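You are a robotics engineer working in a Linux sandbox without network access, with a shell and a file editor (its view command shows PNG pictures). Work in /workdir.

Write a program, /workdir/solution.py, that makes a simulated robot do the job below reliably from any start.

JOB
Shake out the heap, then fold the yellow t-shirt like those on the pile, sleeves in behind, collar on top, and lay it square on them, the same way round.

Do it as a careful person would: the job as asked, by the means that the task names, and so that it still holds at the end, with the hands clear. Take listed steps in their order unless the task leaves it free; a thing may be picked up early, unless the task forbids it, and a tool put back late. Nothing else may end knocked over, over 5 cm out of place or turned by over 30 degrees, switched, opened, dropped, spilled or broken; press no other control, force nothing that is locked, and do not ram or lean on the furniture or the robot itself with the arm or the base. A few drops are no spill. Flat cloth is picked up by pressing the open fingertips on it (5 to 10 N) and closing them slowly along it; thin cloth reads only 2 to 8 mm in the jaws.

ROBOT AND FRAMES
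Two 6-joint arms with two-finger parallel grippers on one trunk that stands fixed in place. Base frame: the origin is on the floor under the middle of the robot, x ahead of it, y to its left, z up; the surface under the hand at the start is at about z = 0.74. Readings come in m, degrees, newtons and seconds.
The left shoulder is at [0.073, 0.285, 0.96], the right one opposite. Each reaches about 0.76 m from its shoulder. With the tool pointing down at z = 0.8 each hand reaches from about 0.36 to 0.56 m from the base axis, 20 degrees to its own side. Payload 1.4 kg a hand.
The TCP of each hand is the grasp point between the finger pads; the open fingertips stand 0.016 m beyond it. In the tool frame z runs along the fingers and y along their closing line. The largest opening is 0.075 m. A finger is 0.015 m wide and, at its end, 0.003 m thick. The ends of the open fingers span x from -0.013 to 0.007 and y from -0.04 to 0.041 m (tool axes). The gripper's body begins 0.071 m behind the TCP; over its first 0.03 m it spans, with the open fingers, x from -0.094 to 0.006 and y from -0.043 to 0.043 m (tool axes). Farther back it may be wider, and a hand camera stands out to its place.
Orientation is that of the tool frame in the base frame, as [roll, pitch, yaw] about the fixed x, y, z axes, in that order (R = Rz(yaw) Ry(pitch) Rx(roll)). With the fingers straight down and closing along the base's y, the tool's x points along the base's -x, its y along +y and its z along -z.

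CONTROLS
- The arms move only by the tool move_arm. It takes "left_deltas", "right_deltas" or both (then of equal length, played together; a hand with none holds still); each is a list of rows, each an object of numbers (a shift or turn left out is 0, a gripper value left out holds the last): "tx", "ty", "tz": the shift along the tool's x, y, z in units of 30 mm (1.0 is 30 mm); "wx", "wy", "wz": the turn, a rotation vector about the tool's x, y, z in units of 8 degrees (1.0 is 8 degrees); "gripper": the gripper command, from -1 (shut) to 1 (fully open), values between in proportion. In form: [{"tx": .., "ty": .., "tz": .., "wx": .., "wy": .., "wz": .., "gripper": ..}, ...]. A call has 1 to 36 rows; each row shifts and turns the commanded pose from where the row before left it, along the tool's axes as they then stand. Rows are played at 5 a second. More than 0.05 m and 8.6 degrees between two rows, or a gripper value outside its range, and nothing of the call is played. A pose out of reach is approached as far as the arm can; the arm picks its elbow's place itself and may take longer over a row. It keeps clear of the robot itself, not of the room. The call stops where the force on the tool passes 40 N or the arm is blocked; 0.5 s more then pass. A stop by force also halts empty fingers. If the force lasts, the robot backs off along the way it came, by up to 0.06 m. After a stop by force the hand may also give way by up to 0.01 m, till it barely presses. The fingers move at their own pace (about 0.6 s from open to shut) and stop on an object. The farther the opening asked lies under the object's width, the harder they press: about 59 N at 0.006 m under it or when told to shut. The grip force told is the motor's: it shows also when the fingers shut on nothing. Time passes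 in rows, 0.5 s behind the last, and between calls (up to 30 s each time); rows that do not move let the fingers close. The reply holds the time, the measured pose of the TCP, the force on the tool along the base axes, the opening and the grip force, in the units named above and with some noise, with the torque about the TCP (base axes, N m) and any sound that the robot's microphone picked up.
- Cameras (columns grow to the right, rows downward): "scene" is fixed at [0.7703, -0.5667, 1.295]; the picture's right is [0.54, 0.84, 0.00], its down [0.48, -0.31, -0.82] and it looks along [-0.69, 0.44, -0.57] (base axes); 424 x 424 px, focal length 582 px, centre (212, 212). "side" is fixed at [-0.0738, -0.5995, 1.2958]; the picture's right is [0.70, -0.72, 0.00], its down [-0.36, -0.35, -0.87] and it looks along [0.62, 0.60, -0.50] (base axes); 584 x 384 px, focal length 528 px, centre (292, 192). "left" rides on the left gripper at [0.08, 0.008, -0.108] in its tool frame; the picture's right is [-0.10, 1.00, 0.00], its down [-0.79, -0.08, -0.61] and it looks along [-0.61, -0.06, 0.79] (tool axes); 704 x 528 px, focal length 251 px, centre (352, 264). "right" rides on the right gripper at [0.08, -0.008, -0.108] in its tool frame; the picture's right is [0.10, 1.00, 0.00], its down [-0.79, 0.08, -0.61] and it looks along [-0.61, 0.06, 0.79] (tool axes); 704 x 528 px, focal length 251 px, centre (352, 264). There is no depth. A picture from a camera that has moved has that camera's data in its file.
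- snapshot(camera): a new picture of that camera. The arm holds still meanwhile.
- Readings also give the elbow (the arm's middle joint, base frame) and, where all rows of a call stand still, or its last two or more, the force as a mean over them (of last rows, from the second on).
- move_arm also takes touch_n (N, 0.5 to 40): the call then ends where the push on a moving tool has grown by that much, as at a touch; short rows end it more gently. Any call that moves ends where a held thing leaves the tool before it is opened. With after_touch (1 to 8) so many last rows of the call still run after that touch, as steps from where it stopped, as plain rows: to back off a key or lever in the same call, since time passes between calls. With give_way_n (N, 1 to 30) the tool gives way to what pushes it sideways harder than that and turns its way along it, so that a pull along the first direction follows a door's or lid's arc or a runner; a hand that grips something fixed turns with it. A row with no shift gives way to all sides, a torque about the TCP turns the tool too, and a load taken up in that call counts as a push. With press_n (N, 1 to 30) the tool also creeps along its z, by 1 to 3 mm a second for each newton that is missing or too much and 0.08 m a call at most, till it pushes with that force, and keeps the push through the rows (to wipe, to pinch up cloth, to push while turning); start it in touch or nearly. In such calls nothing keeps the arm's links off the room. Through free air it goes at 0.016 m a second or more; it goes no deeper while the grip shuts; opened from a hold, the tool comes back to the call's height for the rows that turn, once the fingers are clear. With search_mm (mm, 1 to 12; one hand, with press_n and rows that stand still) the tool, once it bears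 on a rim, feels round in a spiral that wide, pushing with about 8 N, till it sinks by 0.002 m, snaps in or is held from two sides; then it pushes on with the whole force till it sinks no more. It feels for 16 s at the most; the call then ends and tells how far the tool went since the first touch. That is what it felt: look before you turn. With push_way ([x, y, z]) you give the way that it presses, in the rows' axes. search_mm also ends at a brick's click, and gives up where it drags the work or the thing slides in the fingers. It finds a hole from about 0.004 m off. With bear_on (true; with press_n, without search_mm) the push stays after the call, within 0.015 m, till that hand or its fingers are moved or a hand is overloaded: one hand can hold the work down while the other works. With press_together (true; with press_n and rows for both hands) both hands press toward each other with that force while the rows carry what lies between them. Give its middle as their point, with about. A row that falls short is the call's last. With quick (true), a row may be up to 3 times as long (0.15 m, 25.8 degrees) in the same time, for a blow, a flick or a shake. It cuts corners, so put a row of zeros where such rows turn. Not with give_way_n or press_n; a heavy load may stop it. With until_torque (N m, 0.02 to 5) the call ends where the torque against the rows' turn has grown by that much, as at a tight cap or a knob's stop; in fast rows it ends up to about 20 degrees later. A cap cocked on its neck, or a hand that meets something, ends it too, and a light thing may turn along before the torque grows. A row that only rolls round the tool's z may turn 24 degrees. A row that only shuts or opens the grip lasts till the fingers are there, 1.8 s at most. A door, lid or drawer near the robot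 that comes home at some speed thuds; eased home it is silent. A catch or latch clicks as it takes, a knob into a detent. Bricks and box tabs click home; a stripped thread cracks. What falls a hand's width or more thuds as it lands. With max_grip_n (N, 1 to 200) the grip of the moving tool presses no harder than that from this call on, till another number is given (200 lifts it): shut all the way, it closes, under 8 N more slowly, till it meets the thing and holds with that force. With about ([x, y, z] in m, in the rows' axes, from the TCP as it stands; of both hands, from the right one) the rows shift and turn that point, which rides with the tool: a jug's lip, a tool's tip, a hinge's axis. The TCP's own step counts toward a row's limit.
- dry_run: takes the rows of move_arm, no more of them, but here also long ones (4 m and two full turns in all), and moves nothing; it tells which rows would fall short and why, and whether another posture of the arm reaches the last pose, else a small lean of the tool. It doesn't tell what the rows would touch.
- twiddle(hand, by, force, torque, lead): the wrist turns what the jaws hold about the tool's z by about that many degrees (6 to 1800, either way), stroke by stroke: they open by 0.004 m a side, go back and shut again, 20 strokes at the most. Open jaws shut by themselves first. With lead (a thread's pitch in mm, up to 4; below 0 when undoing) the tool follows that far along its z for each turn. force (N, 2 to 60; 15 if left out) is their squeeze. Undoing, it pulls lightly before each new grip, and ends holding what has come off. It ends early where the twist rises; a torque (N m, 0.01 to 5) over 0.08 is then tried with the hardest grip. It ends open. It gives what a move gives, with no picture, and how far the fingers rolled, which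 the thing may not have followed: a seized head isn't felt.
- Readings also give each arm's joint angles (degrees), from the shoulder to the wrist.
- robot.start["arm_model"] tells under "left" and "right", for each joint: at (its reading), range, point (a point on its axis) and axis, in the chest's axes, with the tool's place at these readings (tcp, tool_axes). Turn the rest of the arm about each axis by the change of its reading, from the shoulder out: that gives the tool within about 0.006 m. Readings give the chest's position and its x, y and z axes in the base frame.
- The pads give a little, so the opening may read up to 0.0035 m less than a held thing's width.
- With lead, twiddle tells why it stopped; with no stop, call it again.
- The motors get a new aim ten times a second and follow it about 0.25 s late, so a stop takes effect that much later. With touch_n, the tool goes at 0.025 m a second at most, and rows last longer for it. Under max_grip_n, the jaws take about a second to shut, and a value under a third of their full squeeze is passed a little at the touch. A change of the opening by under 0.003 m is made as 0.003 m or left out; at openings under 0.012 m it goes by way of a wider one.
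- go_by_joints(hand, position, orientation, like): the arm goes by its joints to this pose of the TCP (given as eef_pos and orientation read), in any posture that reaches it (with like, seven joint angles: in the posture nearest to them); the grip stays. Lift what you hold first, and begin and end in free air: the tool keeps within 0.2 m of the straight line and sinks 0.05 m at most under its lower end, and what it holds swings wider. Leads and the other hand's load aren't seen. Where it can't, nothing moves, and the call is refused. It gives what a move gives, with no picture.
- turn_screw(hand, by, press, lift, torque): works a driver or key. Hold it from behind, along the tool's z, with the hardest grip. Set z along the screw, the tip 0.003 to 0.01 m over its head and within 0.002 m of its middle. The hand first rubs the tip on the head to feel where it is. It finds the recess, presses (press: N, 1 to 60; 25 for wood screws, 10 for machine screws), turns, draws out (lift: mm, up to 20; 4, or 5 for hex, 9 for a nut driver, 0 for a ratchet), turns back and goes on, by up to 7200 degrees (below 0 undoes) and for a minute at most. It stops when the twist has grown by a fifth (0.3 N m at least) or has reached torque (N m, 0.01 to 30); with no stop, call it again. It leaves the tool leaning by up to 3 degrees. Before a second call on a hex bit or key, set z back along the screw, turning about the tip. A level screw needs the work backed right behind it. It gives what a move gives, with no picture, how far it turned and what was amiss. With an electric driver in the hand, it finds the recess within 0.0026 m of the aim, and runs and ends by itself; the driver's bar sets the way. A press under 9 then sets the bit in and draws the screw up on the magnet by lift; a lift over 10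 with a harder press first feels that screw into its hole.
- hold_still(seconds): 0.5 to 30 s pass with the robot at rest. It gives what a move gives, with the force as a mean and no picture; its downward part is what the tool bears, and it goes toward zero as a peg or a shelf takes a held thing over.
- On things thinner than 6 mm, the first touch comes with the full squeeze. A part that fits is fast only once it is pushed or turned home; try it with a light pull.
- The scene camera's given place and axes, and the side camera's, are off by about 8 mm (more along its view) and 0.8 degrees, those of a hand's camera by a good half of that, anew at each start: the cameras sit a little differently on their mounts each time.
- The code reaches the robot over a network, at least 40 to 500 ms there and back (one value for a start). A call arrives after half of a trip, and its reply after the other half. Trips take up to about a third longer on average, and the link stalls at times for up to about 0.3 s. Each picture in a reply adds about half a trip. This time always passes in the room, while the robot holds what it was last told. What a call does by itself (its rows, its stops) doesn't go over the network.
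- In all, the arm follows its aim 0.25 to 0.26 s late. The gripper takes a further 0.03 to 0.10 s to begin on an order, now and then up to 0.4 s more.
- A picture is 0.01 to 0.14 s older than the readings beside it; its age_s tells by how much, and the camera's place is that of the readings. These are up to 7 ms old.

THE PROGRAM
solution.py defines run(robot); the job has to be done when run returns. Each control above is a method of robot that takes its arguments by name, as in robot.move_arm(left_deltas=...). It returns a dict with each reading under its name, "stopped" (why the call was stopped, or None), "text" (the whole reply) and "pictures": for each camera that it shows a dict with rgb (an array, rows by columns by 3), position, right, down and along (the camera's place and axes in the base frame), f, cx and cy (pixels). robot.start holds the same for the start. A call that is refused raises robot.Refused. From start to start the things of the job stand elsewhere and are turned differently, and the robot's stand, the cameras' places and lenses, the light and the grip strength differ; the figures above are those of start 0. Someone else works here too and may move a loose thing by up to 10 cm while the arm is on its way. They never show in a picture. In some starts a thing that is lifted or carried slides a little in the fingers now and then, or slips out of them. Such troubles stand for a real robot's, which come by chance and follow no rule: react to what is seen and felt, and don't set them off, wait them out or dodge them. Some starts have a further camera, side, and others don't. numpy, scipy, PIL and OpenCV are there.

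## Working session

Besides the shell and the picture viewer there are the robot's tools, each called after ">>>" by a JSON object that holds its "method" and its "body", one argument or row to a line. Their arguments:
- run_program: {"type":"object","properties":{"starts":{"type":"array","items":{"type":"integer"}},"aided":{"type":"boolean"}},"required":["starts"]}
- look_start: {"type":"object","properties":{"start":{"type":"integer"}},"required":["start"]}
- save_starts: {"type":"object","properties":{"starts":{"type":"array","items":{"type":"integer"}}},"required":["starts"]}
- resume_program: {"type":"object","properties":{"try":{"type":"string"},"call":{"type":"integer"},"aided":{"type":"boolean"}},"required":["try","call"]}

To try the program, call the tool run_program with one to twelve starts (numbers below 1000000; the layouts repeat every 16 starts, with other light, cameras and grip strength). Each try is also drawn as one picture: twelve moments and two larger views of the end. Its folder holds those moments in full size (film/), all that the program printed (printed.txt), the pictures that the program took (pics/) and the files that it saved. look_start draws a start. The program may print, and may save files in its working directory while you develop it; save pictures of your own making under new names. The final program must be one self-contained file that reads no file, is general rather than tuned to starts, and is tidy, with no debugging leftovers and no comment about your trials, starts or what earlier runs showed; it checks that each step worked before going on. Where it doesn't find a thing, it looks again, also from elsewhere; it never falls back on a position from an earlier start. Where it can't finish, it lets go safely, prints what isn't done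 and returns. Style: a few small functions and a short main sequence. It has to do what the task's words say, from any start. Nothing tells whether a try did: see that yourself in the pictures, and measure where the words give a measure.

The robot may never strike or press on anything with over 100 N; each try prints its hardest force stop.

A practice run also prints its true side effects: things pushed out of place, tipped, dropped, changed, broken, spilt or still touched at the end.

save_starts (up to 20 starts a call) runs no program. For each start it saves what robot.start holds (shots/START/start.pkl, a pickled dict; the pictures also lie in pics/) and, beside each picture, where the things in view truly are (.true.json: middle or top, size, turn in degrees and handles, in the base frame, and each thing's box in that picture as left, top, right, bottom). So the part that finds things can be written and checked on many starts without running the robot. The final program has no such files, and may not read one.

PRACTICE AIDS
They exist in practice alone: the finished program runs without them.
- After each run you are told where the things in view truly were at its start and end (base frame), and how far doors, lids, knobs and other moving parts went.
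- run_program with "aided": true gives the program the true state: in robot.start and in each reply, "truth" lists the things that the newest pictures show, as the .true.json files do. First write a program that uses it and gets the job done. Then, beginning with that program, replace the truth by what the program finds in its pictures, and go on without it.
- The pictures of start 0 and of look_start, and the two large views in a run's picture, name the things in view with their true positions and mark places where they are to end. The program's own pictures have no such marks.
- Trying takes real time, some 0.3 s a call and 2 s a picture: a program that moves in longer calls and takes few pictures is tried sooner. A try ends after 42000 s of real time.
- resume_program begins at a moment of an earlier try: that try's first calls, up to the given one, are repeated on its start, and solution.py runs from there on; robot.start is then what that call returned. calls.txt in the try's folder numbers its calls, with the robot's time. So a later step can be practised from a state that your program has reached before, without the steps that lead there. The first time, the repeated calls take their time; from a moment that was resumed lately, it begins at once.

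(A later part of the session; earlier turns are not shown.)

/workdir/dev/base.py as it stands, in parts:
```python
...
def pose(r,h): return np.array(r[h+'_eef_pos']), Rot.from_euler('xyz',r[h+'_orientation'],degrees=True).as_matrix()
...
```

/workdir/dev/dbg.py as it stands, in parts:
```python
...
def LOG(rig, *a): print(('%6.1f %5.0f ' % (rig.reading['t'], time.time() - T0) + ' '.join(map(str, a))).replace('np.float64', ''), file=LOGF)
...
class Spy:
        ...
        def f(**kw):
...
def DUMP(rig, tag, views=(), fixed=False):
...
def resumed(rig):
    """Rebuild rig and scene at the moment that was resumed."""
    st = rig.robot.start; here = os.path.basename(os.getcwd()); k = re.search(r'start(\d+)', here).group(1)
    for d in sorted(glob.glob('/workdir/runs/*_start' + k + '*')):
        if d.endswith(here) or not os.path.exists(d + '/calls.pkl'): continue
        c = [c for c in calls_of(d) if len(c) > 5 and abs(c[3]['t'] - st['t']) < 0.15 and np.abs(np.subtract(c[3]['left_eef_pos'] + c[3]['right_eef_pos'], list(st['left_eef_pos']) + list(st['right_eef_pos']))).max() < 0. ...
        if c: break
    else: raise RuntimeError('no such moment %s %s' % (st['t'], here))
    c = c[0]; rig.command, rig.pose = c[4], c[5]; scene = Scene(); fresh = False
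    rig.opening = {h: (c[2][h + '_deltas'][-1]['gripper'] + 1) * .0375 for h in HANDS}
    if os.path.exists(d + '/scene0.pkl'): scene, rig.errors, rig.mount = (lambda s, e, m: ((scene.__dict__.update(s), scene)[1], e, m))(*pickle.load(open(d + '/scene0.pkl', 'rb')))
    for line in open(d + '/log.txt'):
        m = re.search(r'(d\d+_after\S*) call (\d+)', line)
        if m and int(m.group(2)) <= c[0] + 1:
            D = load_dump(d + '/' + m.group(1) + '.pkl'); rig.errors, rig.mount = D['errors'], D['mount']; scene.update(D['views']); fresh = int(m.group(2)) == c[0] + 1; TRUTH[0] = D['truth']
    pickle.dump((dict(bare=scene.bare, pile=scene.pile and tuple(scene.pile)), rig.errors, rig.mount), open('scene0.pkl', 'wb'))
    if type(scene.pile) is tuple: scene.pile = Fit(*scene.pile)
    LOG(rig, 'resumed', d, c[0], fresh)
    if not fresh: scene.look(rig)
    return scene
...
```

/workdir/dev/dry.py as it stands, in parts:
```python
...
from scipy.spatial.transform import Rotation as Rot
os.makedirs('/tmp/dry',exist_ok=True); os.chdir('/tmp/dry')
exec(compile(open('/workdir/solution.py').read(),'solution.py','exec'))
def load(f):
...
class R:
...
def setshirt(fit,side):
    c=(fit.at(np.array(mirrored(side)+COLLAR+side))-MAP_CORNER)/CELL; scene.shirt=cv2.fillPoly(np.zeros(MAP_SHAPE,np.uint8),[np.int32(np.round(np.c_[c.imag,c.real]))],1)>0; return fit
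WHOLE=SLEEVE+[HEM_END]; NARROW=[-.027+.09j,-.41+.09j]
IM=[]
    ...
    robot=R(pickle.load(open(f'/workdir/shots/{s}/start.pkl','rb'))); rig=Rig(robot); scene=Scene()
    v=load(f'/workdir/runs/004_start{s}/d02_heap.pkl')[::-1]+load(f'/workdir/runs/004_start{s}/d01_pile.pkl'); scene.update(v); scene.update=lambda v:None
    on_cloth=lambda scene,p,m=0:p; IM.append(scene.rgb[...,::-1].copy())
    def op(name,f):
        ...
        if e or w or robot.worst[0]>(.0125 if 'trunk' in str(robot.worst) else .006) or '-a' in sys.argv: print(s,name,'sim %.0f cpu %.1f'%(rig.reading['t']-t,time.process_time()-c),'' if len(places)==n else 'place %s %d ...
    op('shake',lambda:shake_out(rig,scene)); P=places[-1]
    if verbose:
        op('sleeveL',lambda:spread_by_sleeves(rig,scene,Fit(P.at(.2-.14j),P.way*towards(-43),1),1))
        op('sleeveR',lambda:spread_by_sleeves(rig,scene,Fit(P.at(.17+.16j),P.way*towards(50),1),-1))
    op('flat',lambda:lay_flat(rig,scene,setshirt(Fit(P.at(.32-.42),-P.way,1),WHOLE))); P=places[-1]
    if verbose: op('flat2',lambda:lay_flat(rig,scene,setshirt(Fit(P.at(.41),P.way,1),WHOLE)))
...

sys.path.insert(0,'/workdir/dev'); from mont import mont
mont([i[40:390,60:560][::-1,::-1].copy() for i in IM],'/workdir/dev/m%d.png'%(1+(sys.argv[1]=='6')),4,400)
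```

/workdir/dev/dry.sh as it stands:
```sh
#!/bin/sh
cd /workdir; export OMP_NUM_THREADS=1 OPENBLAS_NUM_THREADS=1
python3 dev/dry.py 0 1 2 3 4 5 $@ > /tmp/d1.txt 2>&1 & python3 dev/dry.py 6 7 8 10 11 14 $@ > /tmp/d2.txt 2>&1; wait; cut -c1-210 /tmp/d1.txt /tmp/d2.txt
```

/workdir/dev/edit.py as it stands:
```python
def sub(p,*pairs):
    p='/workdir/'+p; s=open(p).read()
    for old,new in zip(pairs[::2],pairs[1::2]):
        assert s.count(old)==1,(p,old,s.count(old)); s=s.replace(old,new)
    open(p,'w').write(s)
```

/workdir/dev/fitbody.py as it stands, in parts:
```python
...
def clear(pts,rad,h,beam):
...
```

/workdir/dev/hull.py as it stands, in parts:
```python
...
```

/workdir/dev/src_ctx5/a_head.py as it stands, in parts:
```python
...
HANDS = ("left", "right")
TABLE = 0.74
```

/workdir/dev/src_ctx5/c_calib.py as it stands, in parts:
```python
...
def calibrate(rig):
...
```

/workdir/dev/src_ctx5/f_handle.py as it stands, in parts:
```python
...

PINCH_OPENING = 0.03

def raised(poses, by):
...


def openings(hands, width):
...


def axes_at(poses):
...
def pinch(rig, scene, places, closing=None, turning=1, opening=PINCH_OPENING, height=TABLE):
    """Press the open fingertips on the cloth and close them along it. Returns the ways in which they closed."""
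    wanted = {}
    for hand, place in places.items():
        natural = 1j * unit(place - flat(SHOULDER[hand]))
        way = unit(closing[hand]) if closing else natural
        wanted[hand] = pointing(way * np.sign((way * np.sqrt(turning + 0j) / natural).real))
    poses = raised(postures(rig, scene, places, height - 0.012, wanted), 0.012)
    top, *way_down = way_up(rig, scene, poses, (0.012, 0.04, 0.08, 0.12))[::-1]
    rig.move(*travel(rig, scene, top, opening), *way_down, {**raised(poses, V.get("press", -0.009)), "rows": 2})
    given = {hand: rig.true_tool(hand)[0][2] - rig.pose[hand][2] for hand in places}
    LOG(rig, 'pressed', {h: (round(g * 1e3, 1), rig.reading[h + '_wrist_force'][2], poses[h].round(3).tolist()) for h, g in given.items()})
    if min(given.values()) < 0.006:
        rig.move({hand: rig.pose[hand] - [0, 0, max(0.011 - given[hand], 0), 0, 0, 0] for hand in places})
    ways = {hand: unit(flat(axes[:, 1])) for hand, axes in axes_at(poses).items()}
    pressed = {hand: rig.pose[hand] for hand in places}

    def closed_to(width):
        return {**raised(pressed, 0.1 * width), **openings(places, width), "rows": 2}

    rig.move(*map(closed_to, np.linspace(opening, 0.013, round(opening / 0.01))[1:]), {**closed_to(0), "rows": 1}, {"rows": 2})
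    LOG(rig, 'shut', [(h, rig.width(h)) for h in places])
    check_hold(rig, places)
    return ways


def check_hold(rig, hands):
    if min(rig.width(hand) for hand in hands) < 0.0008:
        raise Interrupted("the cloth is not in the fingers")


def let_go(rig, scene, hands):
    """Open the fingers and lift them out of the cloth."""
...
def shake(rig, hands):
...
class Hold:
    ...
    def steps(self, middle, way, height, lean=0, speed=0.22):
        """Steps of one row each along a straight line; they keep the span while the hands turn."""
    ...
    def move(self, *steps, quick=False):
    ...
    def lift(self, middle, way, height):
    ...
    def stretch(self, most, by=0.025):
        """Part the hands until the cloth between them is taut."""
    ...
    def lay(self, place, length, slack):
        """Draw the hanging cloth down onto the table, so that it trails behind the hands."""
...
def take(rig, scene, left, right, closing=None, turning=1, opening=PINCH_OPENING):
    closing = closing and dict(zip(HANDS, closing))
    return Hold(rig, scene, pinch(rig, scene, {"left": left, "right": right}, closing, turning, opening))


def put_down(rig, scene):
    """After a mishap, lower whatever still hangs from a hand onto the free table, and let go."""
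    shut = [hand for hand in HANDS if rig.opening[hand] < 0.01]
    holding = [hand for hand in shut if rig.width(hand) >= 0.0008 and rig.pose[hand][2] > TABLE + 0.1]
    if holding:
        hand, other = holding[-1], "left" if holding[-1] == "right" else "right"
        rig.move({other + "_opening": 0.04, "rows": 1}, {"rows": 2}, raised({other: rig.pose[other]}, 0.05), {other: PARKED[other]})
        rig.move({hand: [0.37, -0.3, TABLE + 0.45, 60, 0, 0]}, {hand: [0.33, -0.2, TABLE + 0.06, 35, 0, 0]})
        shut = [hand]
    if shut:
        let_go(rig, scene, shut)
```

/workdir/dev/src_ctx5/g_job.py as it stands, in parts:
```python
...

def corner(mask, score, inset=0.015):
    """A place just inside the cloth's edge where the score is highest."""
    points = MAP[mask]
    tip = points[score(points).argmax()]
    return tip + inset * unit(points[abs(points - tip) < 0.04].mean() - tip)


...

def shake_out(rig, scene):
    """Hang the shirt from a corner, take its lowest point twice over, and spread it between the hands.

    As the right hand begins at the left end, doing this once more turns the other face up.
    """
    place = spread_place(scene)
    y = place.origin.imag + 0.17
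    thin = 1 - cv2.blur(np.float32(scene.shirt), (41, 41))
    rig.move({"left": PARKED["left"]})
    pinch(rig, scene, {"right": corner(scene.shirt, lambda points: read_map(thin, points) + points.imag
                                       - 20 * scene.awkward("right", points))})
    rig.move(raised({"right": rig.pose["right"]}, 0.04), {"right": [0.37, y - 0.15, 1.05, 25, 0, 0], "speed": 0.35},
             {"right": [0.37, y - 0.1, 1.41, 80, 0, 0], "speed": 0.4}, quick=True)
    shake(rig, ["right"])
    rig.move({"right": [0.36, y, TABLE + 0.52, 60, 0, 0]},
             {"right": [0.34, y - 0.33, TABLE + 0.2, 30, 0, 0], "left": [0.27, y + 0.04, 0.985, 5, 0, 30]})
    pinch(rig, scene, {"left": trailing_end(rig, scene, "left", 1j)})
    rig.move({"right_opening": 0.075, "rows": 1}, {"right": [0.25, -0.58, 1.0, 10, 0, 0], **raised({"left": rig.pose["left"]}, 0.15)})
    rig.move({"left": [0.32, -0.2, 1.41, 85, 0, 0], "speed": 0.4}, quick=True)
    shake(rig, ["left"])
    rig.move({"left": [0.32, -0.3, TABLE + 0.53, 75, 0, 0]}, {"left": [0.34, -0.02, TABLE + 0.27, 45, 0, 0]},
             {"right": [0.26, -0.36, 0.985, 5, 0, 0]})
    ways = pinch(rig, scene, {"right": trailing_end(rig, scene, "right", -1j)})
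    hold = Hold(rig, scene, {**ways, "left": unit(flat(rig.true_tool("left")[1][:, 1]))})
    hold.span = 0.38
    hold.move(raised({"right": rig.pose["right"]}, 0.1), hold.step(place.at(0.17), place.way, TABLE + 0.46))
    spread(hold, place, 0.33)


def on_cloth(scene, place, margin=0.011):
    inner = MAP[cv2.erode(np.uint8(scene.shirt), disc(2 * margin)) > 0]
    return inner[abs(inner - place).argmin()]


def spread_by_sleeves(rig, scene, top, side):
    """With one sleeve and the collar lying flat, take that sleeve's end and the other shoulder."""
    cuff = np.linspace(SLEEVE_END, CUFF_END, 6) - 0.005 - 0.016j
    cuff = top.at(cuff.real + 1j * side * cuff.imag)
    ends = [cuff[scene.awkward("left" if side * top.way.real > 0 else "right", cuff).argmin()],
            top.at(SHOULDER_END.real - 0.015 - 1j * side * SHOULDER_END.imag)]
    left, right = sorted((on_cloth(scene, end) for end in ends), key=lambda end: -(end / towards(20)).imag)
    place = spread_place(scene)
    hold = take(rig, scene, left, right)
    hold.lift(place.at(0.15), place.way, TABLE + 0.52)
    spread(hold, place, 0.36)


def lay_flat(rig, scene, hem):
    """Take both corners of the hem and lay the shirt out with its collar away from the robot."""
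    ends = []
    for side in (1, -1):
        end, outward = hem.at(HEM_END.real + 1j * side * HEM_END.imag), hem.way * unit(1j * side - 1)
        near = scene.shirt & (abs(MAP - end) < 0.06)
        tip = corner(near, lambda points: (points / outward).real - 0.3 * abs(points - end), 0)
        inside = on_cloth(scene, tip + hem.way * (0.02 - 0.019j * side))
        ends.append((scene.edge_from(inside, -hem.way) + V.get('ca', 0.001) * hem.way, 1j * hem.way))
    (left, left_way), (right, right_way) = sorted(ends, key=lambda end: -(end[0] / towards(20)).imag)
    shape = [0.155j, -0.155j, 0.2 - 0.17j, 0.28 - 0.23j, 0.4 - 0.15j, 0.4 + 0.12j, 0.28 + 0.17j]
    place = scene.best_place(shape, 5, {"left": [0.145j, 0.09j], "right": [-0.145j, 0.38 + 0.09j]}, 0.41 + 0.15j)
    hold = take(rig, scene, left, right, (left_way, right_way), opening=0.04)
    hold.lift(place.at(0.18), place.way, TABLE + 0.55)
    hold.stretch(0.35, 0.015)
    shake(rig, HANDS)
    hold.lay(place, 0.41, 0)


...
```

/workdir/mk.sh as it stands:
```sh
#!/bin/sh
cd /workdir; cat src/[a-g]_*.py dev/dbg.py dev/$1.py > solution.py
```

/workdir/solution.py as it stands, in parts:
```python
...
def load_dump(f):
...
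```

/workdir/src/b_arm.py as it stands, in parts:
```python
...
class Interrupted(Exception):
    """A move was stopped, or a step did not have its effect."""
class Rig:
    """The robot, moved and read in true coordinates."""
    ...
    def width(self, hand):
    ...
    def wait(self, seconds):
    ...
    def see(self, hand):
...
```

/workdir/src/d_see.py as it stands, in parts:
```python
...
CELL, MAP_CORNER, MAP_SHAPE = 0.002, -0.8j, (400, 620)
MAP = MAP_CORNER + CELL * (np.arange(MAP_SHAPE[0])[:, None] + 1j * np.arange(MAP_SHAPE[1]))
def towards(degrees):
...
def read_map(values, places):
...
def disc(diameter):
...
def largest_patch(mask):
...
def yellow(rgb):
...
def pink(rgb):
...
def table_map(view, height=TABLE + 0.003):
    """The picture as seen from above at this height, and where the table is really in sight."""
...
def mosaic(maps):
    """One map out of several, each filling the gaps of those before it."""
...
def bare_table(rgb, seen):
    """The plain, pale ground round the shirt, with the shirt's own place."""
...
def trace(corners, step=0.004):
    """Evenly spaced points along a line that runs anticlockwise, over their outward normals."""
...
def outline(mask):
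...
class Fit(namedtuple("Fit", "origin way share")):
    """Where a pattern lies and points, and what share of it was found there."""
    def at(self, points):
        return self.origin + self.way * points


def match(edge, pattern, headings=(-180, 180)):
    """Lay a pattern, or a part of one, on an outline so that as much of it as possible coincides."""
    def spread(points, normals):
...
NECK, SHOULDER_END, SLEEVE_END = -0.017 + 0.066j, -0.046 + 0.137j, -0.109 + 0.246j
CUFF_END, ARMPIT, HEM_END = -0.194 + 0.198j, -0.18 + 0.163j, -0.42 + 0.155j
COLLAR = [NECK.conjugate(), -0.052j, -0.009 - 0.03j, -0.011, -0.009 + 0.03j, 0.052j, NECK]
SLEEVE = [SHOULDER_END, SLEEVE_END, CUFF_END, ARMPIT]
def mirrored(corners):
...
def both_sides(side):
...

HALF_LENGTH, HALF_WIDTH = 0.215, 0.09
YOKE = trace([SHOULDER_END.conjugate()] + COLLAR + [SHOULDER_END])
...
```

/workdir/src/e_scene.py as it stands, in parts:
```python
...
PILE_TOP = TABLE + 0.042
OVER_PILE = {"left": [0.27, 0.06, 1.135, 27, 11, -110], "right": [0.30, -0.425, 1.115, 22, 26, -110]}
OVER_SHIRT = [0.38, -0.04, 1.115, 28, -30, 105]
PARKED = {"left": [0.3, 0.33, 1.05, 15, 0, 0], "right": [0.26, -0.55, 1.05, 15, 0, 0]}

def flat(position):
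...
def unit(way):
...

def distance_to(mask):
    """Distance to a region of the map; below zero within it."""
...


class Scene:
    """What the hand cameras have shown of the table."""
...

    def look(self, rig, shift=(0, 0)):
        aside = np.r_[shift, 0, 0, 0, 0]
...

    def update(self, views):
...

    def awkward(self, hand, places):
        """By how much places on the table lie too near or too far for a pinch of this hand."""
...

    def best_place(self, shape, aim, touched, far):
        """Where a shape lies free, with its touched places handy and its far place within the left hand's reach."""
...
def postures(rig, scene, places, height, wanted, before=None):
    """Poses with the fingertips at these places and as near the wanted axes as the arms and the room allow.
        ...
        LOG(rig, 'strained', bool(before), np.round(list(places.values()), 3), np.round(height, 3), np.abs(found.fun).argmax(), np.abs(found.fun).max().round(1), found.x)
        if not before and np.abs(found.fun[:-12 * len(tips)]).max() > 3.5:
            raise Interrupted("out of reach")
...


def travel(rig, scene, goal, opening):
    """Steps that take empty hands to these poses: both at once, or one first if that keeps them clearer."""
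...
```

View /workdir/dev/m1.png

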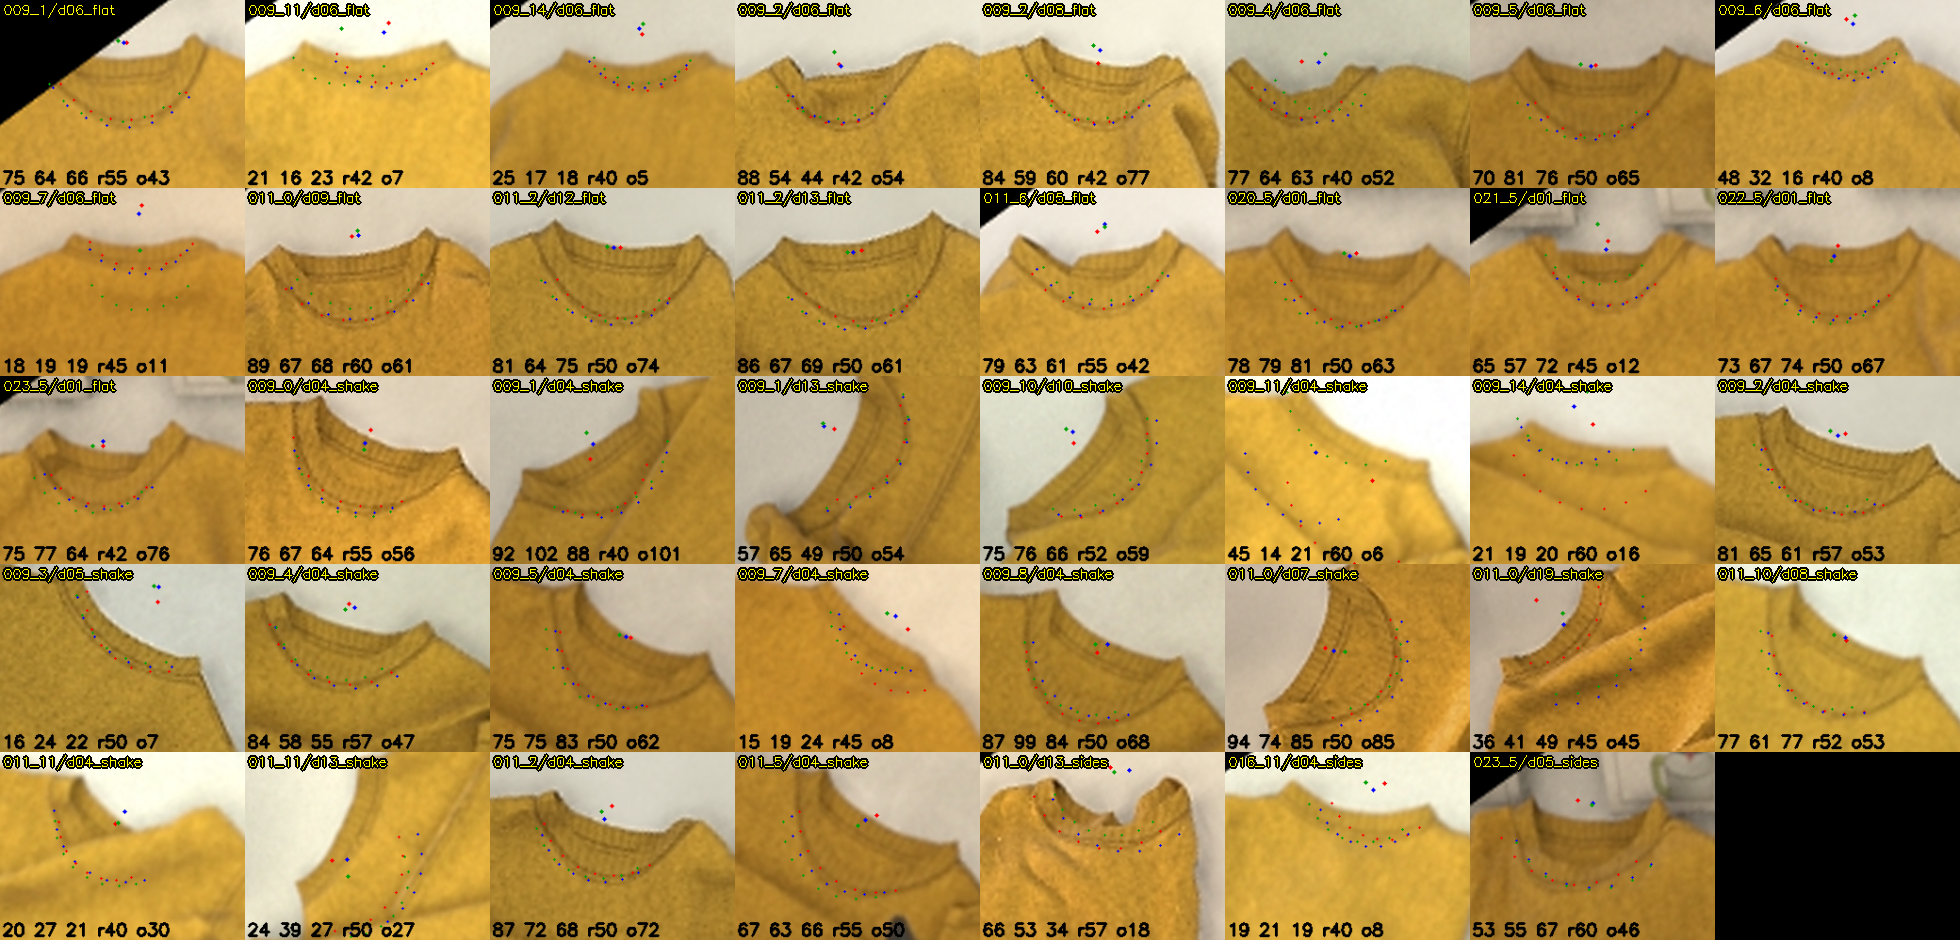

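```bash
cd /workdir && python3 - <<'E'
exec(open('dev/edit.py').read())
def cutfrom(p,start,new,end=None):
    p='/workdir/'+p; s=open(p).read(); i=s.index(start); j=s.index(end,i) if end else len(s); open(p,'w').write(s[:i]+new+s[j:])
open('dev/edit.py','a').write('''def cutfrom(p,start,new,end=None):
    p='/workdir/'+p; s=open(p).read(); i=s.index(start); j=s.index(end,i) if end else len(s); open(p,'w').write(s[:i]+new+s[j:])
''')
cutfrom('src/d_see.py','HALF_LENGTH, HALF_WIDTH =','''HALF_LENGTH, HALF_WIDTH = 0.215, 0.088
FLANK = [-0.21 + 0.16j, -0.38 + 0.155j]
FLAT = np.hstack([trace([SHOULDER_END.conjugate()] + COLLAR + [SHOULDER_END]), trace(FLANK), trace(mirrored(FLANK))])
LEFT_TOP = trace(COLLAR + SLEEVE)
RIGHT_TOP = trace(mirrored(SLEEVE) + COLLAR)
HEM = trace([HEM_END + 0.12 + 0.004j, HEM_END, HEM_END.conjugate(), HEM_END.conjugate() + 0.12 - 0.004j])
STRIP = both_sides([-0.027 + 1j * HALF_WIDTH, -0.41 + 0.078j])
FOLDED = both_sides([-0.022 + 0.087j, -0.208 + 0.085j, -0.215 + 0.05j])


def stray(edge, fit, pattern):
    """The greatest distance between an outline and a pattern laid on it."""
    distances = abs(edge[0][:, None] - fit.at(pattern[0]))
    return max(distances.min(0).max(), distances.min(1).max())


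def neckline(rgb, shirt):
    """The deep round seam that only the collar's front has: how dark it shows, and its centre."""
    light = np.log(cv2.GaussianBlur(np.float32(rgb[..., :2]).sum(2), (0, 0), 0.6) + 8)
    light[~yellow(rgb)] = np.nan
    centres = shirt.at(np.arange(-0.03, 0.026, 0.0015)[:, None] + 1j * np.arange(-0.036, 0.037, 0.0015)).ravel()
    arcs = -shirt.way * np.arange(0.035, 0.066, 0.0025)[:, None] * towards(np.linspace(-60, 60, 48))
    rings = read_map(light, centres[:, None, None] + arcs)
    darker = np.nan_to_num((rings[:, :-4] + rings[:, 4:]) / 2 - rings[:, 2:-2])
    all_along = np.sort(darker.reshape(len(centres), -1, 6, 8).mean(3))[..., 1].max(1)
    return all_along.max(), centres[all_along.argmax()]
''')
cutfrom('src/e_scene.py','    def look(self','''    def look(self, rig):
        """Find the shirt and the pile, from other places too if need be."""
        for shift in ([0, 0], [0.05, 0.06], [0.03, -0.06]):
            aside = np.r_[shift, 0, 0, 0, 0]
            rig.move(*travel(rig, self, {hand: OVER_PILE[hand] + aside for hand in HANDS}, 0.075))
            over_pile, right = rig.see("left"), rig.see("right")
            rig.move({"left": OVER_SHIRT + aside})
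            if self.find([right, rig.see("left"), over_pile]):
                return self.map_free_room()
        raise Interrupted("the yellow t-shirt or the pile is not in sight")

    def find(self, views):
        self.views, self.maps = views, [table_map(view) for view in views]
        self.seen_by = {"right": largest_patch(yellow(mosaic(self.maps))),
                        "left": largest_patch(yellow(mosaic(self.maps[1:] + self.maps[:1])))}
        self.shirt = self.seen_by["left"] & self.seen_by["right"]
        top = largest_patch(pink(self.at_height(PILE_TOP - 0.007)))
        if area(top) > 0.028:
            self.pile = match(outline(top), FOLDED)
        return self.pile is not None and area(self.shirt) > 0.005

    def at_height(self, height):
        return mosaic([table_map(view, height) for view in self.views[::-1]])

    def map_free_room(self):
        self.bare |= np.any([bare_table(*one) for one in self.maps], 0)
        beside = self.pile.own(MAP) + HALF_LENGTH / 2
        self.to_pile = distance_to((abs(beside.real) < 0.115) & (abs(beside.imag) < 0.1))
        in_the_way = (cv2.morphologyEx(np.uint8(~self.bare), cv2.MORPH_OPEN, disc(0.02)) > 0) & (self.to_pile > 0.05)
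        self.to_things = distance_to(in_the_way & (MAP.real > 0.3) & (MAP.imag < 0.25))
        to_edge = distance_to(in_the_way & (MAP.real <= 0.3))
        self.crowding = np.max([0 * to_edge, 0.015 - self.to_things, 0.4 * (0.01 - to_edge), 0.4 * (0.015 - self.to_pile)], 0)
        self.obstacles = [(self.to_pile, PILE_TOP, 0), (self.to_things, 1.0, 0.25)]

    def collar(self, shirt):
        """The place between the collar's tips, or None unless the collar shows its front."""
        darkness, centres = map(np.array, zip(*(neckline(rgb, shirt) for rgb, _ in self.maps)))
        LOG(RIG[0], 'neckline', darkness)
        if np.median(darkness) > 0.042:
            below = centres[darkness > 0.042].mean() - 0.045 * shirt.way
            return self.edge_from("right", below, shirt.way) + 0.011 * shirt.way

    def edge_from(self, hand, inside, way):
        """Where a line from within the shirt leaves it, as this hand's camera sees it."""
        line = inside + way * np.arange(0, 0.3, 0.001)
        return line[np.argmax(read_map(np.float32(self.seen_by[hand]), line) < 0.5)]

    def on_cloth(self, place):
        inner = MAP[cv2.erode(np.uint8(self.shirt), disc(0.02)) > 0]
        return inner[abs(inner - place).argmin()]

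''','    def awkward(')
sub('src/e_scene.py','def distance_to(mask):','''def area(mask):
    return mask.sum() * CELL ** 2


def distance_to(mask):''',
"if not before and np.abs(found.fun[:-12 * len(tips)]).max() > 3.5:","if not before and np.abs(found.fun[:-12 * len(tips)]).max() > 3:")
sub('src/d_see.py','''        return self.origin + self.way * points
''','''        return self.origin + self.way * points

    def own(self, places):
        return (places - self.origin) / self.way
''')
sub('src/f_handle.py','V.get("press", -0.009)','-0.009',
'''    check_hold(rig, places)
''','''    check_hold(rig, places, 0.0012)
''','def check_hold(rig, hands):','def check_hold(rig, hands, thinnest=THINNEST):','for hand in hands) < 0.0008','for hand in hands) < thinnest',
'PINCH_OPENING = 0.03','PINCH_OPENING, THINNEST = 0.03, 0.0006')
cutfrom('src/f_handle.py','def put_down','''def back_off(rig, scene):
    """Move the hands up, apart and toward the middle of their reach."""
    places = {hand: flat(pose) + np.clip(0.35 - pose[0], -0.03, 0.03) + 0.04j * (hand == "left") for hand, pose in rig.pose.items()}
    heights = [pose[2] + np.clip(1.1 - pose[2], -0.03, 0.12) for pose in rig.pose.values()]
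    rig.move(postures(rig, scene, places, heights, axes_at(rig.pose), rig.pose))


def put_down(rig, scene):
    """Lower whatever hangs from the hands onto the free table, and let go."""
    holding = [hand for hand in HANDS if THINNEST <= rig.width(hand) < 0.012 and rig.pose[hand][2] > TABLE + 0.12][-1:]
    rig.move({**openings(set(HANDS) - set(holding), 0.04), "rows": 1}, {"rows": 2})
    back_off(rig, scene)
    for hand in holding:
        free = scene.best_place(0.12 + 0.15 * towards(np.arange(0, 360, 45)), 0, dict.fromkeys(HANDS, 0.12), 0.15 - 0.1j).at(0.12)
        rig.move(*travel(rig, scene, {other: PARKED[other] for other in HANDS if other != hand}, 0.04))
        rig.move({hand: [*rig.pose[hand][:2], TABLE + 0.5, 50, 0, 0]}, {hand: [free.real + 0.03, free.imag - 0.06, TABLE + 0.5, 60, 0, 0]},
                 {hand: [free.real, free.imag + 0.03, TABLE + 0.06, 35, 0, 0]})
        let_go(rig, scene, holding)
''')
sub('src/g_job.py',
'def corner(mask, score, inset=0.015):','def corner(mask, score, inset=0.017):',
'def shake_out(rig, scene):','def shake_out(rig, scene, failed, side):',
'As the right hand begins at the left end, doing this once more turns the other face up.','The right hand ends with the side that it began at, so beginning on the left turns the other face up.',
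'''    pinch(rig, scene, {"right": corner(scene.shirt, lambda points: read_map(thin, points) + points.imag
                                       - 20 * scene.awkward("right", points))})
''','''    first = corner(scene.shirt, lambda points: read_map(thin, points) + side * (points * towards(70 * failed)).imag
                   - 20 * scene.awkward("right", points))
    pinch(rig, scene, {"right": first})
''',
'y - 0.1, 1.41, 80','y - 0.1, 1.4, 80','-0.2, 1.41, 85','-0.2, 1.4, 85',
'def spread_by_sleeves(rig, scene, top, side):','def spread_by_sleeves(rig, scene, failed, top, side):',
'on_cloth(scene, end)','scene.on_cloth(end)',
'''    hold = take(rig, scene, left, right)
''','''    hold = take(rig, scene, left, right, opening=0.033 + 0.005 * failed)
''')
cutfrom('src/g_job.py','def on_cloth','','def spread_by_sleeves')
cutfrom('src/g_job.py','def lay_flat','''def hem_corner(scene, hand, hem):
    """The hem's edge, half a pinch in from its corner on this hand's side."""
    side = -1 if hand == "left" else 1
    end, outward = hem.at(HEM_END.real + 1j * side * HEM_END.imag), hem.way * unit(1j * side - 1)
    tip = corner(scene.seen_by[hand], lambda points: (points / outward).real - 15 * abs(points - end) ** 2, 0)
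    return scene.edge_from(hand, scene.on_cloth(tip + hem.way * (0.02 - 0.019j * side)), -hem.way)


def lay_flat(rig, scene, failed, hem):
    """Take both corners of the hem and lay the shirt out with its collar away from the robot."""
    shape = [0.155j, -0.155j, 0.2 - 0.17j, 0.28 - 0.23j, 0.4 - 0.15j, 0.4 + 0.12j, 0.28 + 0.17j]
    place = scene.best_place(shape, 5, {"left": [0.145j, 0.09j], "right": [-0.145j, 0.38 + 0.09j]}, 0.41 + 0.15j)
    left, right = (hem_corner(scene, hand, hem) + (0.002 + 0.004 * failed) * hem.way for hand in HANDS)
    hold = take(rig, scene, left, right, 1j * hem.way, opening=0.04)
    hold.lift(place.at(0.18), place.way, TABLE + 0.55)
    hold.stretch(0.35, 0.015)
    shake(rig, HANDS)
    DUMP(rig, 'hemhang', fixed=True)
    hold.lay(place, 0.41, 0)


def fold_sides(rig, scene, failed, shirt):
    """Lift the shirt by its left fold line and drape it right and back left, so that both sides go under."""
    left, right = (scene.edge_from("left", shirt.at(-0.32), side * shirt.way) for side in (1j, -1j))
    hem = scene.edge_from("left", left + (right - left) / 4, -shirt.way) + (np.arange(0.03, 0.08, 0.002) + 0.02 * failed) * shirt.way
    hem = hem[scene.awkward("left", hem).argmin()]
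    shoulder = scene.edge_from("right", shirt.at(-0.12 + 1j * HALF_WIDTH), shirt.way) - (0.012 + 0.005 * failed) * shirt.way
    place = scene.best_place([-0.03 + 0.09j, -0.03 - 0.09j, 0.4 - 0.09j, 0.4 + 0.09j], -10,
                             {"left": [0.09j, 0.18 + 0.09j], "right": [0.36 + 0.09j, 0.18 - 0.09j]}, -0.1j)
    hold = take(rig, scene, hem, shoulder, 1j * shirt.way, place.way / shirt.way, 0.038)
    hold.lift(place.at(0.18 + 0.066j), 1j * place.way, TABLE + 0.37)
    hold.stretch(0.41, 0.012)

    def over(across, height, lean=0, speed=0.15):
        near, far = place.at(0.18 + np.array([-0.5, 0.5]) * hold.span + 1j * across)
        return hold.steps((near + far) / 2, 1j * unit(far - near), TABLE + height, lean, speed)

    half = np.array([0.082, 0.086])
    DUMP(rig, 'sidehang', fixed=True)
    hold.move(*over(0.15 - half, 0.15 + 2 * half, 0, 0.08), *over(-0.02 - half, 2 * half))
    hold.move(*over(0.02 - half, 2 * half - 0.005, 0, 0.1), *over(half - 0.03, 0.04, -30), *over(half, 0.012, -35, 0.06))
    let_go(rig, scene, HANDS)


def fold_onto_pile(rig, scene, failed, strip):
    """Lift the strip by its middle and lay it on the pile doubled, the collar's half on top."""
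    pile, inset = scene.pile, 0.018 + 0.005 * failed
    left, right = (scene.edge_from(hand, strip.at(-HALF_LENGTH), side * strip.way) - inset * side * strip.way
                   for hand, side in zip(HANDS, (1j, -1j)))
    hold = take(rig, scene, left, right, strip.way, pile.way / strip.way, 0.045)
    hold.span += 0.004
    hold.lift(hold.middle, hold.way, PILE_TOP + HALF_LENGTH + 0.04)
    hold.move(*hold.steps(pile.at(0.01), pile.way, PILE_TOP + HALF_LENGTH + 0.03, 0, 0.15))
    rig.wait(1.0)
    DUMP(rig, 'halfhang', fixed=True)
    hold.move(*hold.steps(pile.at(0.01), pile.way, PILE_TOP + HALF_LENGTH + 0.005, 0, 0.06),
              *hold.steps(pile.at(0.025 - HALF_LENGTH), pile.way, PILE_TOP + 0.04, 15, 0.13),
              *hold.steps(pile.at(0.005 - HALF_LENGTH), pile.way, PILE_TOP + 0.018, 15, 0.06))
    let_go(rig, scene, HANDS)


def take_off_pile(rig, scene, failed, cloth):
    """Lift a badly laid shirt off the pile by its thickest part, to begin anew."""
    pinch(rig, scene, {"left": MAP.flat[distance_to(cloth).argmin()]}, height=PILE_TOP + 0.012 - 0.003 * failed)
    rig.move(raised({"left": rig.pose["left"]}, 0.15))
    put_down(rig, scene)


# ---------------------------------------------------------------- choosing the next step

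def on_pile(scene):
    """The map of the shirt if it lies on the pile, else None."""
    cloth = largest_patch(yellow(scene.at_height(PILE_TOP + 0.012)))
    if area(cloth & (scene.to_pile > 0.07)) < 0.003 < area(cloth):
        return cloth


def possible_steps(scene):
    """The steps that suit the way the shirt lies on the table, the one nearest to the end first."""
    edge, side = outline(scene.shirt), -1
    strip, hem = match(edge, STRIP, (-54, 55)), match(edge, HEM, (130, 240))
    top, top_side = max((match(edge, LEFT_TOP, (-80, 40)), 1), (match(edge, RIGHT_TOP, (-20, 100)), -1), key=lambda one: one[0].share)
    LOG(RIG[0], 'area %.3f' % area(scene.shirt), *('%s %.2f %d' % (n, f.share, np.angle(f.way, deg=True)) for n, f in dict(strip=strip, hem=hem, top=top).items()))
    if area(scene.shirt) > 0.102 and hem.share < 0.8:
        shirt = match(edge, FLAT, (-54, 55))
        collar = scene.collar(shirt)
        if collar:
            yield fold_sides, Fit(collar, unit(collar - MAP[scene.shirt & (shirt.own(MAP).real < -0.28)].mean()), 1)
        else:
            side = 1
    elif stray(edge, strip, STRIP) < 0.06:
        collar = scene.collar(strip)
        LOG(RIG[0], 'strip stray %.3f' % stray(edge, strip, STRIP), collar and np.round(strip.own(collar), 3))
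        if collar and stray(edge, strip, STRIP) < 0.045:
            yield fold_onto_pile, strip._replace(origin=strip.at(strip.own(collar).real))
    elif hem.share > max(0.72, top.share):
        yield lay_flat, hem
    elif top.share > 0.77:
        if scene.collar(top):
            yield spread_by_sleeves, top, top_side
        else:
            side = 1
    yield shake_out, side


def next_step(scene, taken):
    """The next step with its arguments, or None once the shirt lies square on the pile."""
    if not taken:
        return shake_out, 0
    cloth = on_pile(scene)
    if cloth is not None:
        LOG(RIG[0], 'pile stray %.3f' % stray(outline(cloth), scene.pile, FOLDED))
        return None if stray(outline(cloth), scene.pile, FOLDED) < 0.035 else (take_off_pile, cloth)
    return next(step for step in possible_steps(scene) if step[0] is shake_out or taken[-3:] != [step[0]] * 3)


def work(rig, scene):
    taken, failed = [], 0
    while len(taken) < 45 and failed < 8:
        try:
            if failed:
                put_down(rig, scene)
            scene.look(rig)
            DUMP(rig, 'after_%s' % (taken and NAMES[taken[-1].__name__] + '!' * (failed > 0) or None), scene.views)
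            step = next_step(scene, taken)
            if step is None:
                return True
            if ENOUGH(rig, step[0]): break
            taken.append(step[0])
            step[0](rig, scene, failed % 3, *step[1:])
            failed = 0
        except Interrupted as reason:
            LOG(rig, 'INTERRUPTED', reason)
            failed += 1
    return False
''')
sub('src/f_handle.py','''    closing = closing and dict(zip(HANDS, closing))
''','','way = unit(closing[hand]) if closing else natural','way = closing or natural')
sub('dev/dbg.py',"scene.update(D['views'])","scene.find(D['views']); scene.map_free_room()")
open('dev/dbg.py','a').write('''NAMES = dict(shake_out='shake', spread_by_sleeves='sleeves', lay_flat='flat', fold_sides='sides', fold_onto_pile='pile', take_off_pile='off')
''')
E
cat > dev/exp10.py <<'E'
def ENOUGH(rig, step): return rig.reading['t'] > dict(fold_onto_pile=520, fold_sides=470, lay_flat=430, spread_by_sleeves=400, take_off_pile=450, shake_out=330)[step.__name__]
def run(robot):
    rig = RIG[0] = Rig(Spy(robot))
    try:
        LOG(rig, 'cal', calibrate(rig)); print(work(rig, Scene()))
    except Exception as e:
        LOG(rig, traceback.format_exc()); print(repr(e)[:150])
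E
./mk.sh exp10
python3 - <<'E'
exec(open('/workdir/dev/edit.py').read())
sub('dev/dry.py',"scene.update(v); scene.update=lambda v:None","scene.find(v); scene.map_free_room(); scene.find=lambda v:True; scene.map_free_room=lambda:None; RIG[0]=rig",
"on_cloth=lambda scene,p,m=0:p; IM.append(scene.rgb[...,::-1].copy())","scene.on_cloth=lambda p:p; IM.append(mosaic(scene.maps)[...,::-1].copy())",
"1)>0; return fit","1)>0; scene.seen_by=dict.fromkeys(HANDS,scene.shirt); return fit",
"shake_out(rig,scene)","shake_out(rig,scene,0,0)")
s=open('/workdir/dev/dry.py').read().replace('(rig,scene,Fit(','(rig,scene,0,Fit(').replace('(rig,scene,setshirt','(rig,scene,0,setshirt')
s=s.replace("\n\nsys.path","\n    op('off',lambda:take_off_pile(rig,scene,0,scene.to_pile<0))\n\nsys.path"); open('/workdir/dev/dry.py','w').write(s)
E
sh dev/dry.sh
```

```text
Traceback (most recent call last):
  File "/workdir/dev/dry.py", line 57, in <module>
    op('off',lambda:take_off_pile(rig,scene,0,scene.to_pile<0))
    ~~^^^^^^^^^^^^^^^^^^^^^^^^^^^^^^^^^^^^^^^^^^^^^^^^^^^^^^^^^
  File "/workdir/dev/dry.py", line 44, in op
    try: f(); e=''
         ~^^
  File "/workdir/dev/dry.py", line 57, in <lambda>
    op('off',lambda:take_off_pile(rig,scene,0,scene.to_pile<0))
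                    ~~~~~~~~~~~~~^^^^^^^^^^^^^^^^^^^^^^^^^^^^^
  File "solution.py", line 946, in take_off_pile
  File "solution.py", line 805, in put_down
  File "solution.py", line 660, in travel
  File "solution.py", line 654, in tightness
TypeError: unsupported operand type(s) for -: 'list' and 'list'
6 sides1 sim 27 cpu 1.7 place (0.24-0.2j) -10 cost 0.001 (0.01, 'room1-2', 'call', 11, [0.23, -0.13, 0.77, 20.85, -23.57, 72.04], [0.64, -0.19, 0.77, 27.43, -11.48, -25.1])  
Traceback (most recent call last):
  File "/workdir/dev/dry.py", line 57, in <module>
    op('off',lambda:take_off_pile(rig,scene,0,scene.to_pile<0))
    ~~^^^^^^^^^^^^^^^^^^^^^^^^^^^^^^^^^^^^^^^^^^^^^^^^^^^^^^^^^
  File "/workdir/dev/dry.py", line 44, in op
    try: f(); e=''
         ~^^
  File "/workdir/dev/dry.py", line 57, in <lambda>
    op('off',lambda:take_off_pile(rig,scene,0,scene.to_pile<0))
                    ~~~~~~~~~~~~~^^^^^^^^^^^^^^^^^^^^^^^^^^^^^
  File "solution.py", line 946, in take_off_pile
  File "solution.py", line 805, in put_down
  File "solution.py", line 660, in travel
  File "solution.py", line 654, in tightness
TypeError: unsupported operand type(s) for -: 'list' and 'list'
```

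```bash
cd /workdir && python3 - <<'E'
exec(open('dev/edit.py').read())
sub('src/e_scene.py','''PARKED = {"left": [0.3, 0.33, 1.05, 15, 0, 0], "right": [0.26, -0.55, 1.05, 15, 0, 0]}''','''PARKED = {"left": np.array([0.3, 0.33, 1.05, 15, 0, 0]), "right": np.array([0.26, -0.55, 1.05, 15, 0, 0])}''')
E
./mk.sh exp10; sh dev/dry.sh -v 2>&1 | grep -v flat2
```

```text
6 sides1 sim 27 cpu 1.7 place (0.24-0.2j) -10 cost 0.001 (0.01, 'room1-2', 'call', 11, [0.23, -0.13, 0.77, 19.86, -23.65, 72.1], [0.64, -0.19, 0.77, 27.57, -12.09, -24.44])  
7 pile0 sim 25 cpu 2.3  (0.017, 'trunk0-0', 'call', 6, [0.18, 0.16, 0.8, -55.29, -41.95, -61.69], [0.21, 0.01, 0.8, -4.2, 17.93, -111.51])  
```

```bash
cd /workdir && python3 - <<'E'
exec(open('dev/edit.py').read())
sub('src/g_job.py','''    elif hem.share > max(0.72, top.share):
        yield lay_flat, hem
    elif top.share > 0.77:
        if scene.collar(top):
            yield spread_by_sleeves, top, top_side
        else:
            side = 1
''','''    elif top.share > max(0.78, hem.share):
        if scene.collar(top):
            yield spread_by_sleeves, top, top_side
        else:
            side = 1
    elif hem.share > 0.7:
        yield lay_flat, hem
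''')
E
./mk.sh exp10; cat > dev/choose.py <<'E'
"""What would the program choose for these dumps?"""
import sys,os
fs=[os.path.abspath(f) for f in sys.argv[1:]]; os.makedirs('/tmp/dry',exist_ok=True); os.chdir('/tmp/dry')
exec(compile(open('/workdir/solution.py').read(),'solution.py','exec'))
out=[]; LOG=lambda r,*a: out.append(' '.join(map(str,a))); last=None
for f in fs:
    if os.path.dirname(f)!=last: scene=Scene(); last=os.path.dirname(f)
    D=load_dump(f); out.clear()
    if not scene.find(D['views']): print(f,'not found'); continue
    scene.map_free_room(); s=next_step(scene,[None])
    if s and s[0] is lay_flat: out.append(str(np.round([hem_corner(scene,h,s[1]) for h in HANDS],3)))
    print(f[14:-4].replace('start','').replace('after_',''),'->',s and NAMES[s[0].__name__],s and s[0] is shake_out and s[1] or '','|',' '.join(out))
E
python3 dev/choose.py runs/009_start{1,5,6,8}/d*after*.pkl runs/0{16,23}*/d*after*.pkl
```

```text
009_1/d01_None -> shake -1 | area 0.026 strip 0.23 30 hem 0.40 169 top 0.45 -25
009_1/d04_shake -> sleeves  | area 0.065 strip 0.29 -46 hem 0.58 -172 top 0.83 36 neckline [0.08  0.104 0.088]
009_1/d05_sleeves -> flat  | area 0.082 strip 0.31 15 hem 0.98 -164 top 0.75 -9 [0.399-0.014j 0.473-0.279j]
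009_1/d06_flat -> sides  | area 0.116 strip 0.39 1 hem 0.58 146 top 0.65 0 neckline [0.076 0.064 0.065]
009_1/d08_half -> shake -1 | area 0.073 strip 0.43 56 hem 0.57 178 top 0.69 -33
009_1/d09_pile! -> shake -1 | area 0.073 strip 0.39 56 hem 0.57 178 top 0.69 -34
009_1/d10_pile! -> shake -1 | area 0.073 strip 0.39 56 hem 0.57 178 top 0.69 -34
009_1/d13_shake -> sleeves  | area 0.069 strip 0.31 -58 hem 0.64 -149 top 0.85 63 neckline [0.057 0.064 0.052]
009_1/d14_sleeves! -> sleeves  | area 0.069 strip 0.31 -57 hem 0.64 -148 top 0.82 63 neckline [0.061 0.064 0.054]
009_5/d01_None -> shake -1 | area 0.026 strip 0.27 52 hem 0.44 135 top 0.48 -70
009_5/d04_shake -> sleeves  | area 0.080 strip 0.31 56 hem 0.60 173 top 0.95 -34 neckline [0.076 0.076 0.083]
009_5/d05_sleeves -> flat  | area 0.088 strip 0.35 10 hem 0.86 -176 top 0.73 -21 [0.48 -0.125j 0.498-0.38j ]
009_5/d06_flat -> sides  | area 0.125 strip 0.46 0 hem 0.57 -152 top 0.83 -2 neckline [0.071 0.082 0.072]
009_5/d08_half -> shake -1 | area 0.071 strip 0.40 55 hem 0.58 172 top 0.73 -37
009_5/d12_pile -> off  | pile stray 0.036
009_6/d01_None -> shake -1 | area 0.026 strip 0.24 -8 hem 0.40 146 top 0.52 -61
009_6/d04_shake -> flat  | area 0.067 strip 0.36 -59 hem 0.71 -148 top 0.68 58 [0.289+0.002j 0.441-0.201j]
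009_6/d05_flat! -> flat  | area 0.068 strip 0.39 -57 hem 0.84 -146 top 0.70 57 [0.29+0.005j 0.44-0.203j]
009_6/d06_flat -> shake 1 | area 0.117 strip 0.44 -1 hem 0.58 142 top 0.77 -7 neckline [0.05  0.032 0.033]
009_6/d08_half -> shake -1 | area 0.066 strip 0.36 60 hem 0.50 171 top 0.63 -33
009_6/d11_pile! -> off  | pile stray 0.081
009_6/d12_shake! -> off  | pile stray 0.080
009_6/d13_shake! -> off  | pile stray 0.081
009_8/d01_None -> shake -1 | area 0.024 strip 0.24 -38 hem 0.38 142 top 0.43 -54
009_8/d04_shake -> sleeves  | area 0.078 strip 0.30 55 hem 0.63 174 top 0.97 -31 neckline [0.086 0.103 0.085]
009_8/d05_sleeves -> shake -1 | area 0.091 strip 0.31 13 hem 0.70 -166 top 0.72 -11
009_8/d06_shake! -> shake -1 | area 0.092 strip 0.31 13 hem 0.70 -166 top 0.72 -11
009_8/d07_shake! -> shake -1 | area 0.092 strip 0.31 14 hem 0.69 -166 top 0.72 -11
016_11/d04_sides -> shake -1 | area 0.073 strip 0.79 -10 hem 0.74 -98 top 0.62 56 neckline [0.015 0.02  0.02 ] strip stray 0.018 None
016_11/d07_pile -> None  | pile stray 0.028
023_5/d01_flat -> sides  | area 0.122 strip 0.48 -5 hem 0.58 -153 top 0.82 -2 neckline [0.076 0.078 0.069]
023_5/d05_sides -> pile  | area 0.067 strip 0.67 -5 hem 0.49 177 top 0.52 -32 neckline [0.051 0.059 0.073] strip stray 0.031 (0.004+0.003j)
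023_5/d08_pile -> None  | pile stray 0.028
```

```bash
cd /workdir && sed -i 's/elif hem.share > 0.7:/elif hem.share > 0.66:/' src/g_job.py && ./mk.sh exp10
```

```text
(no output)
```

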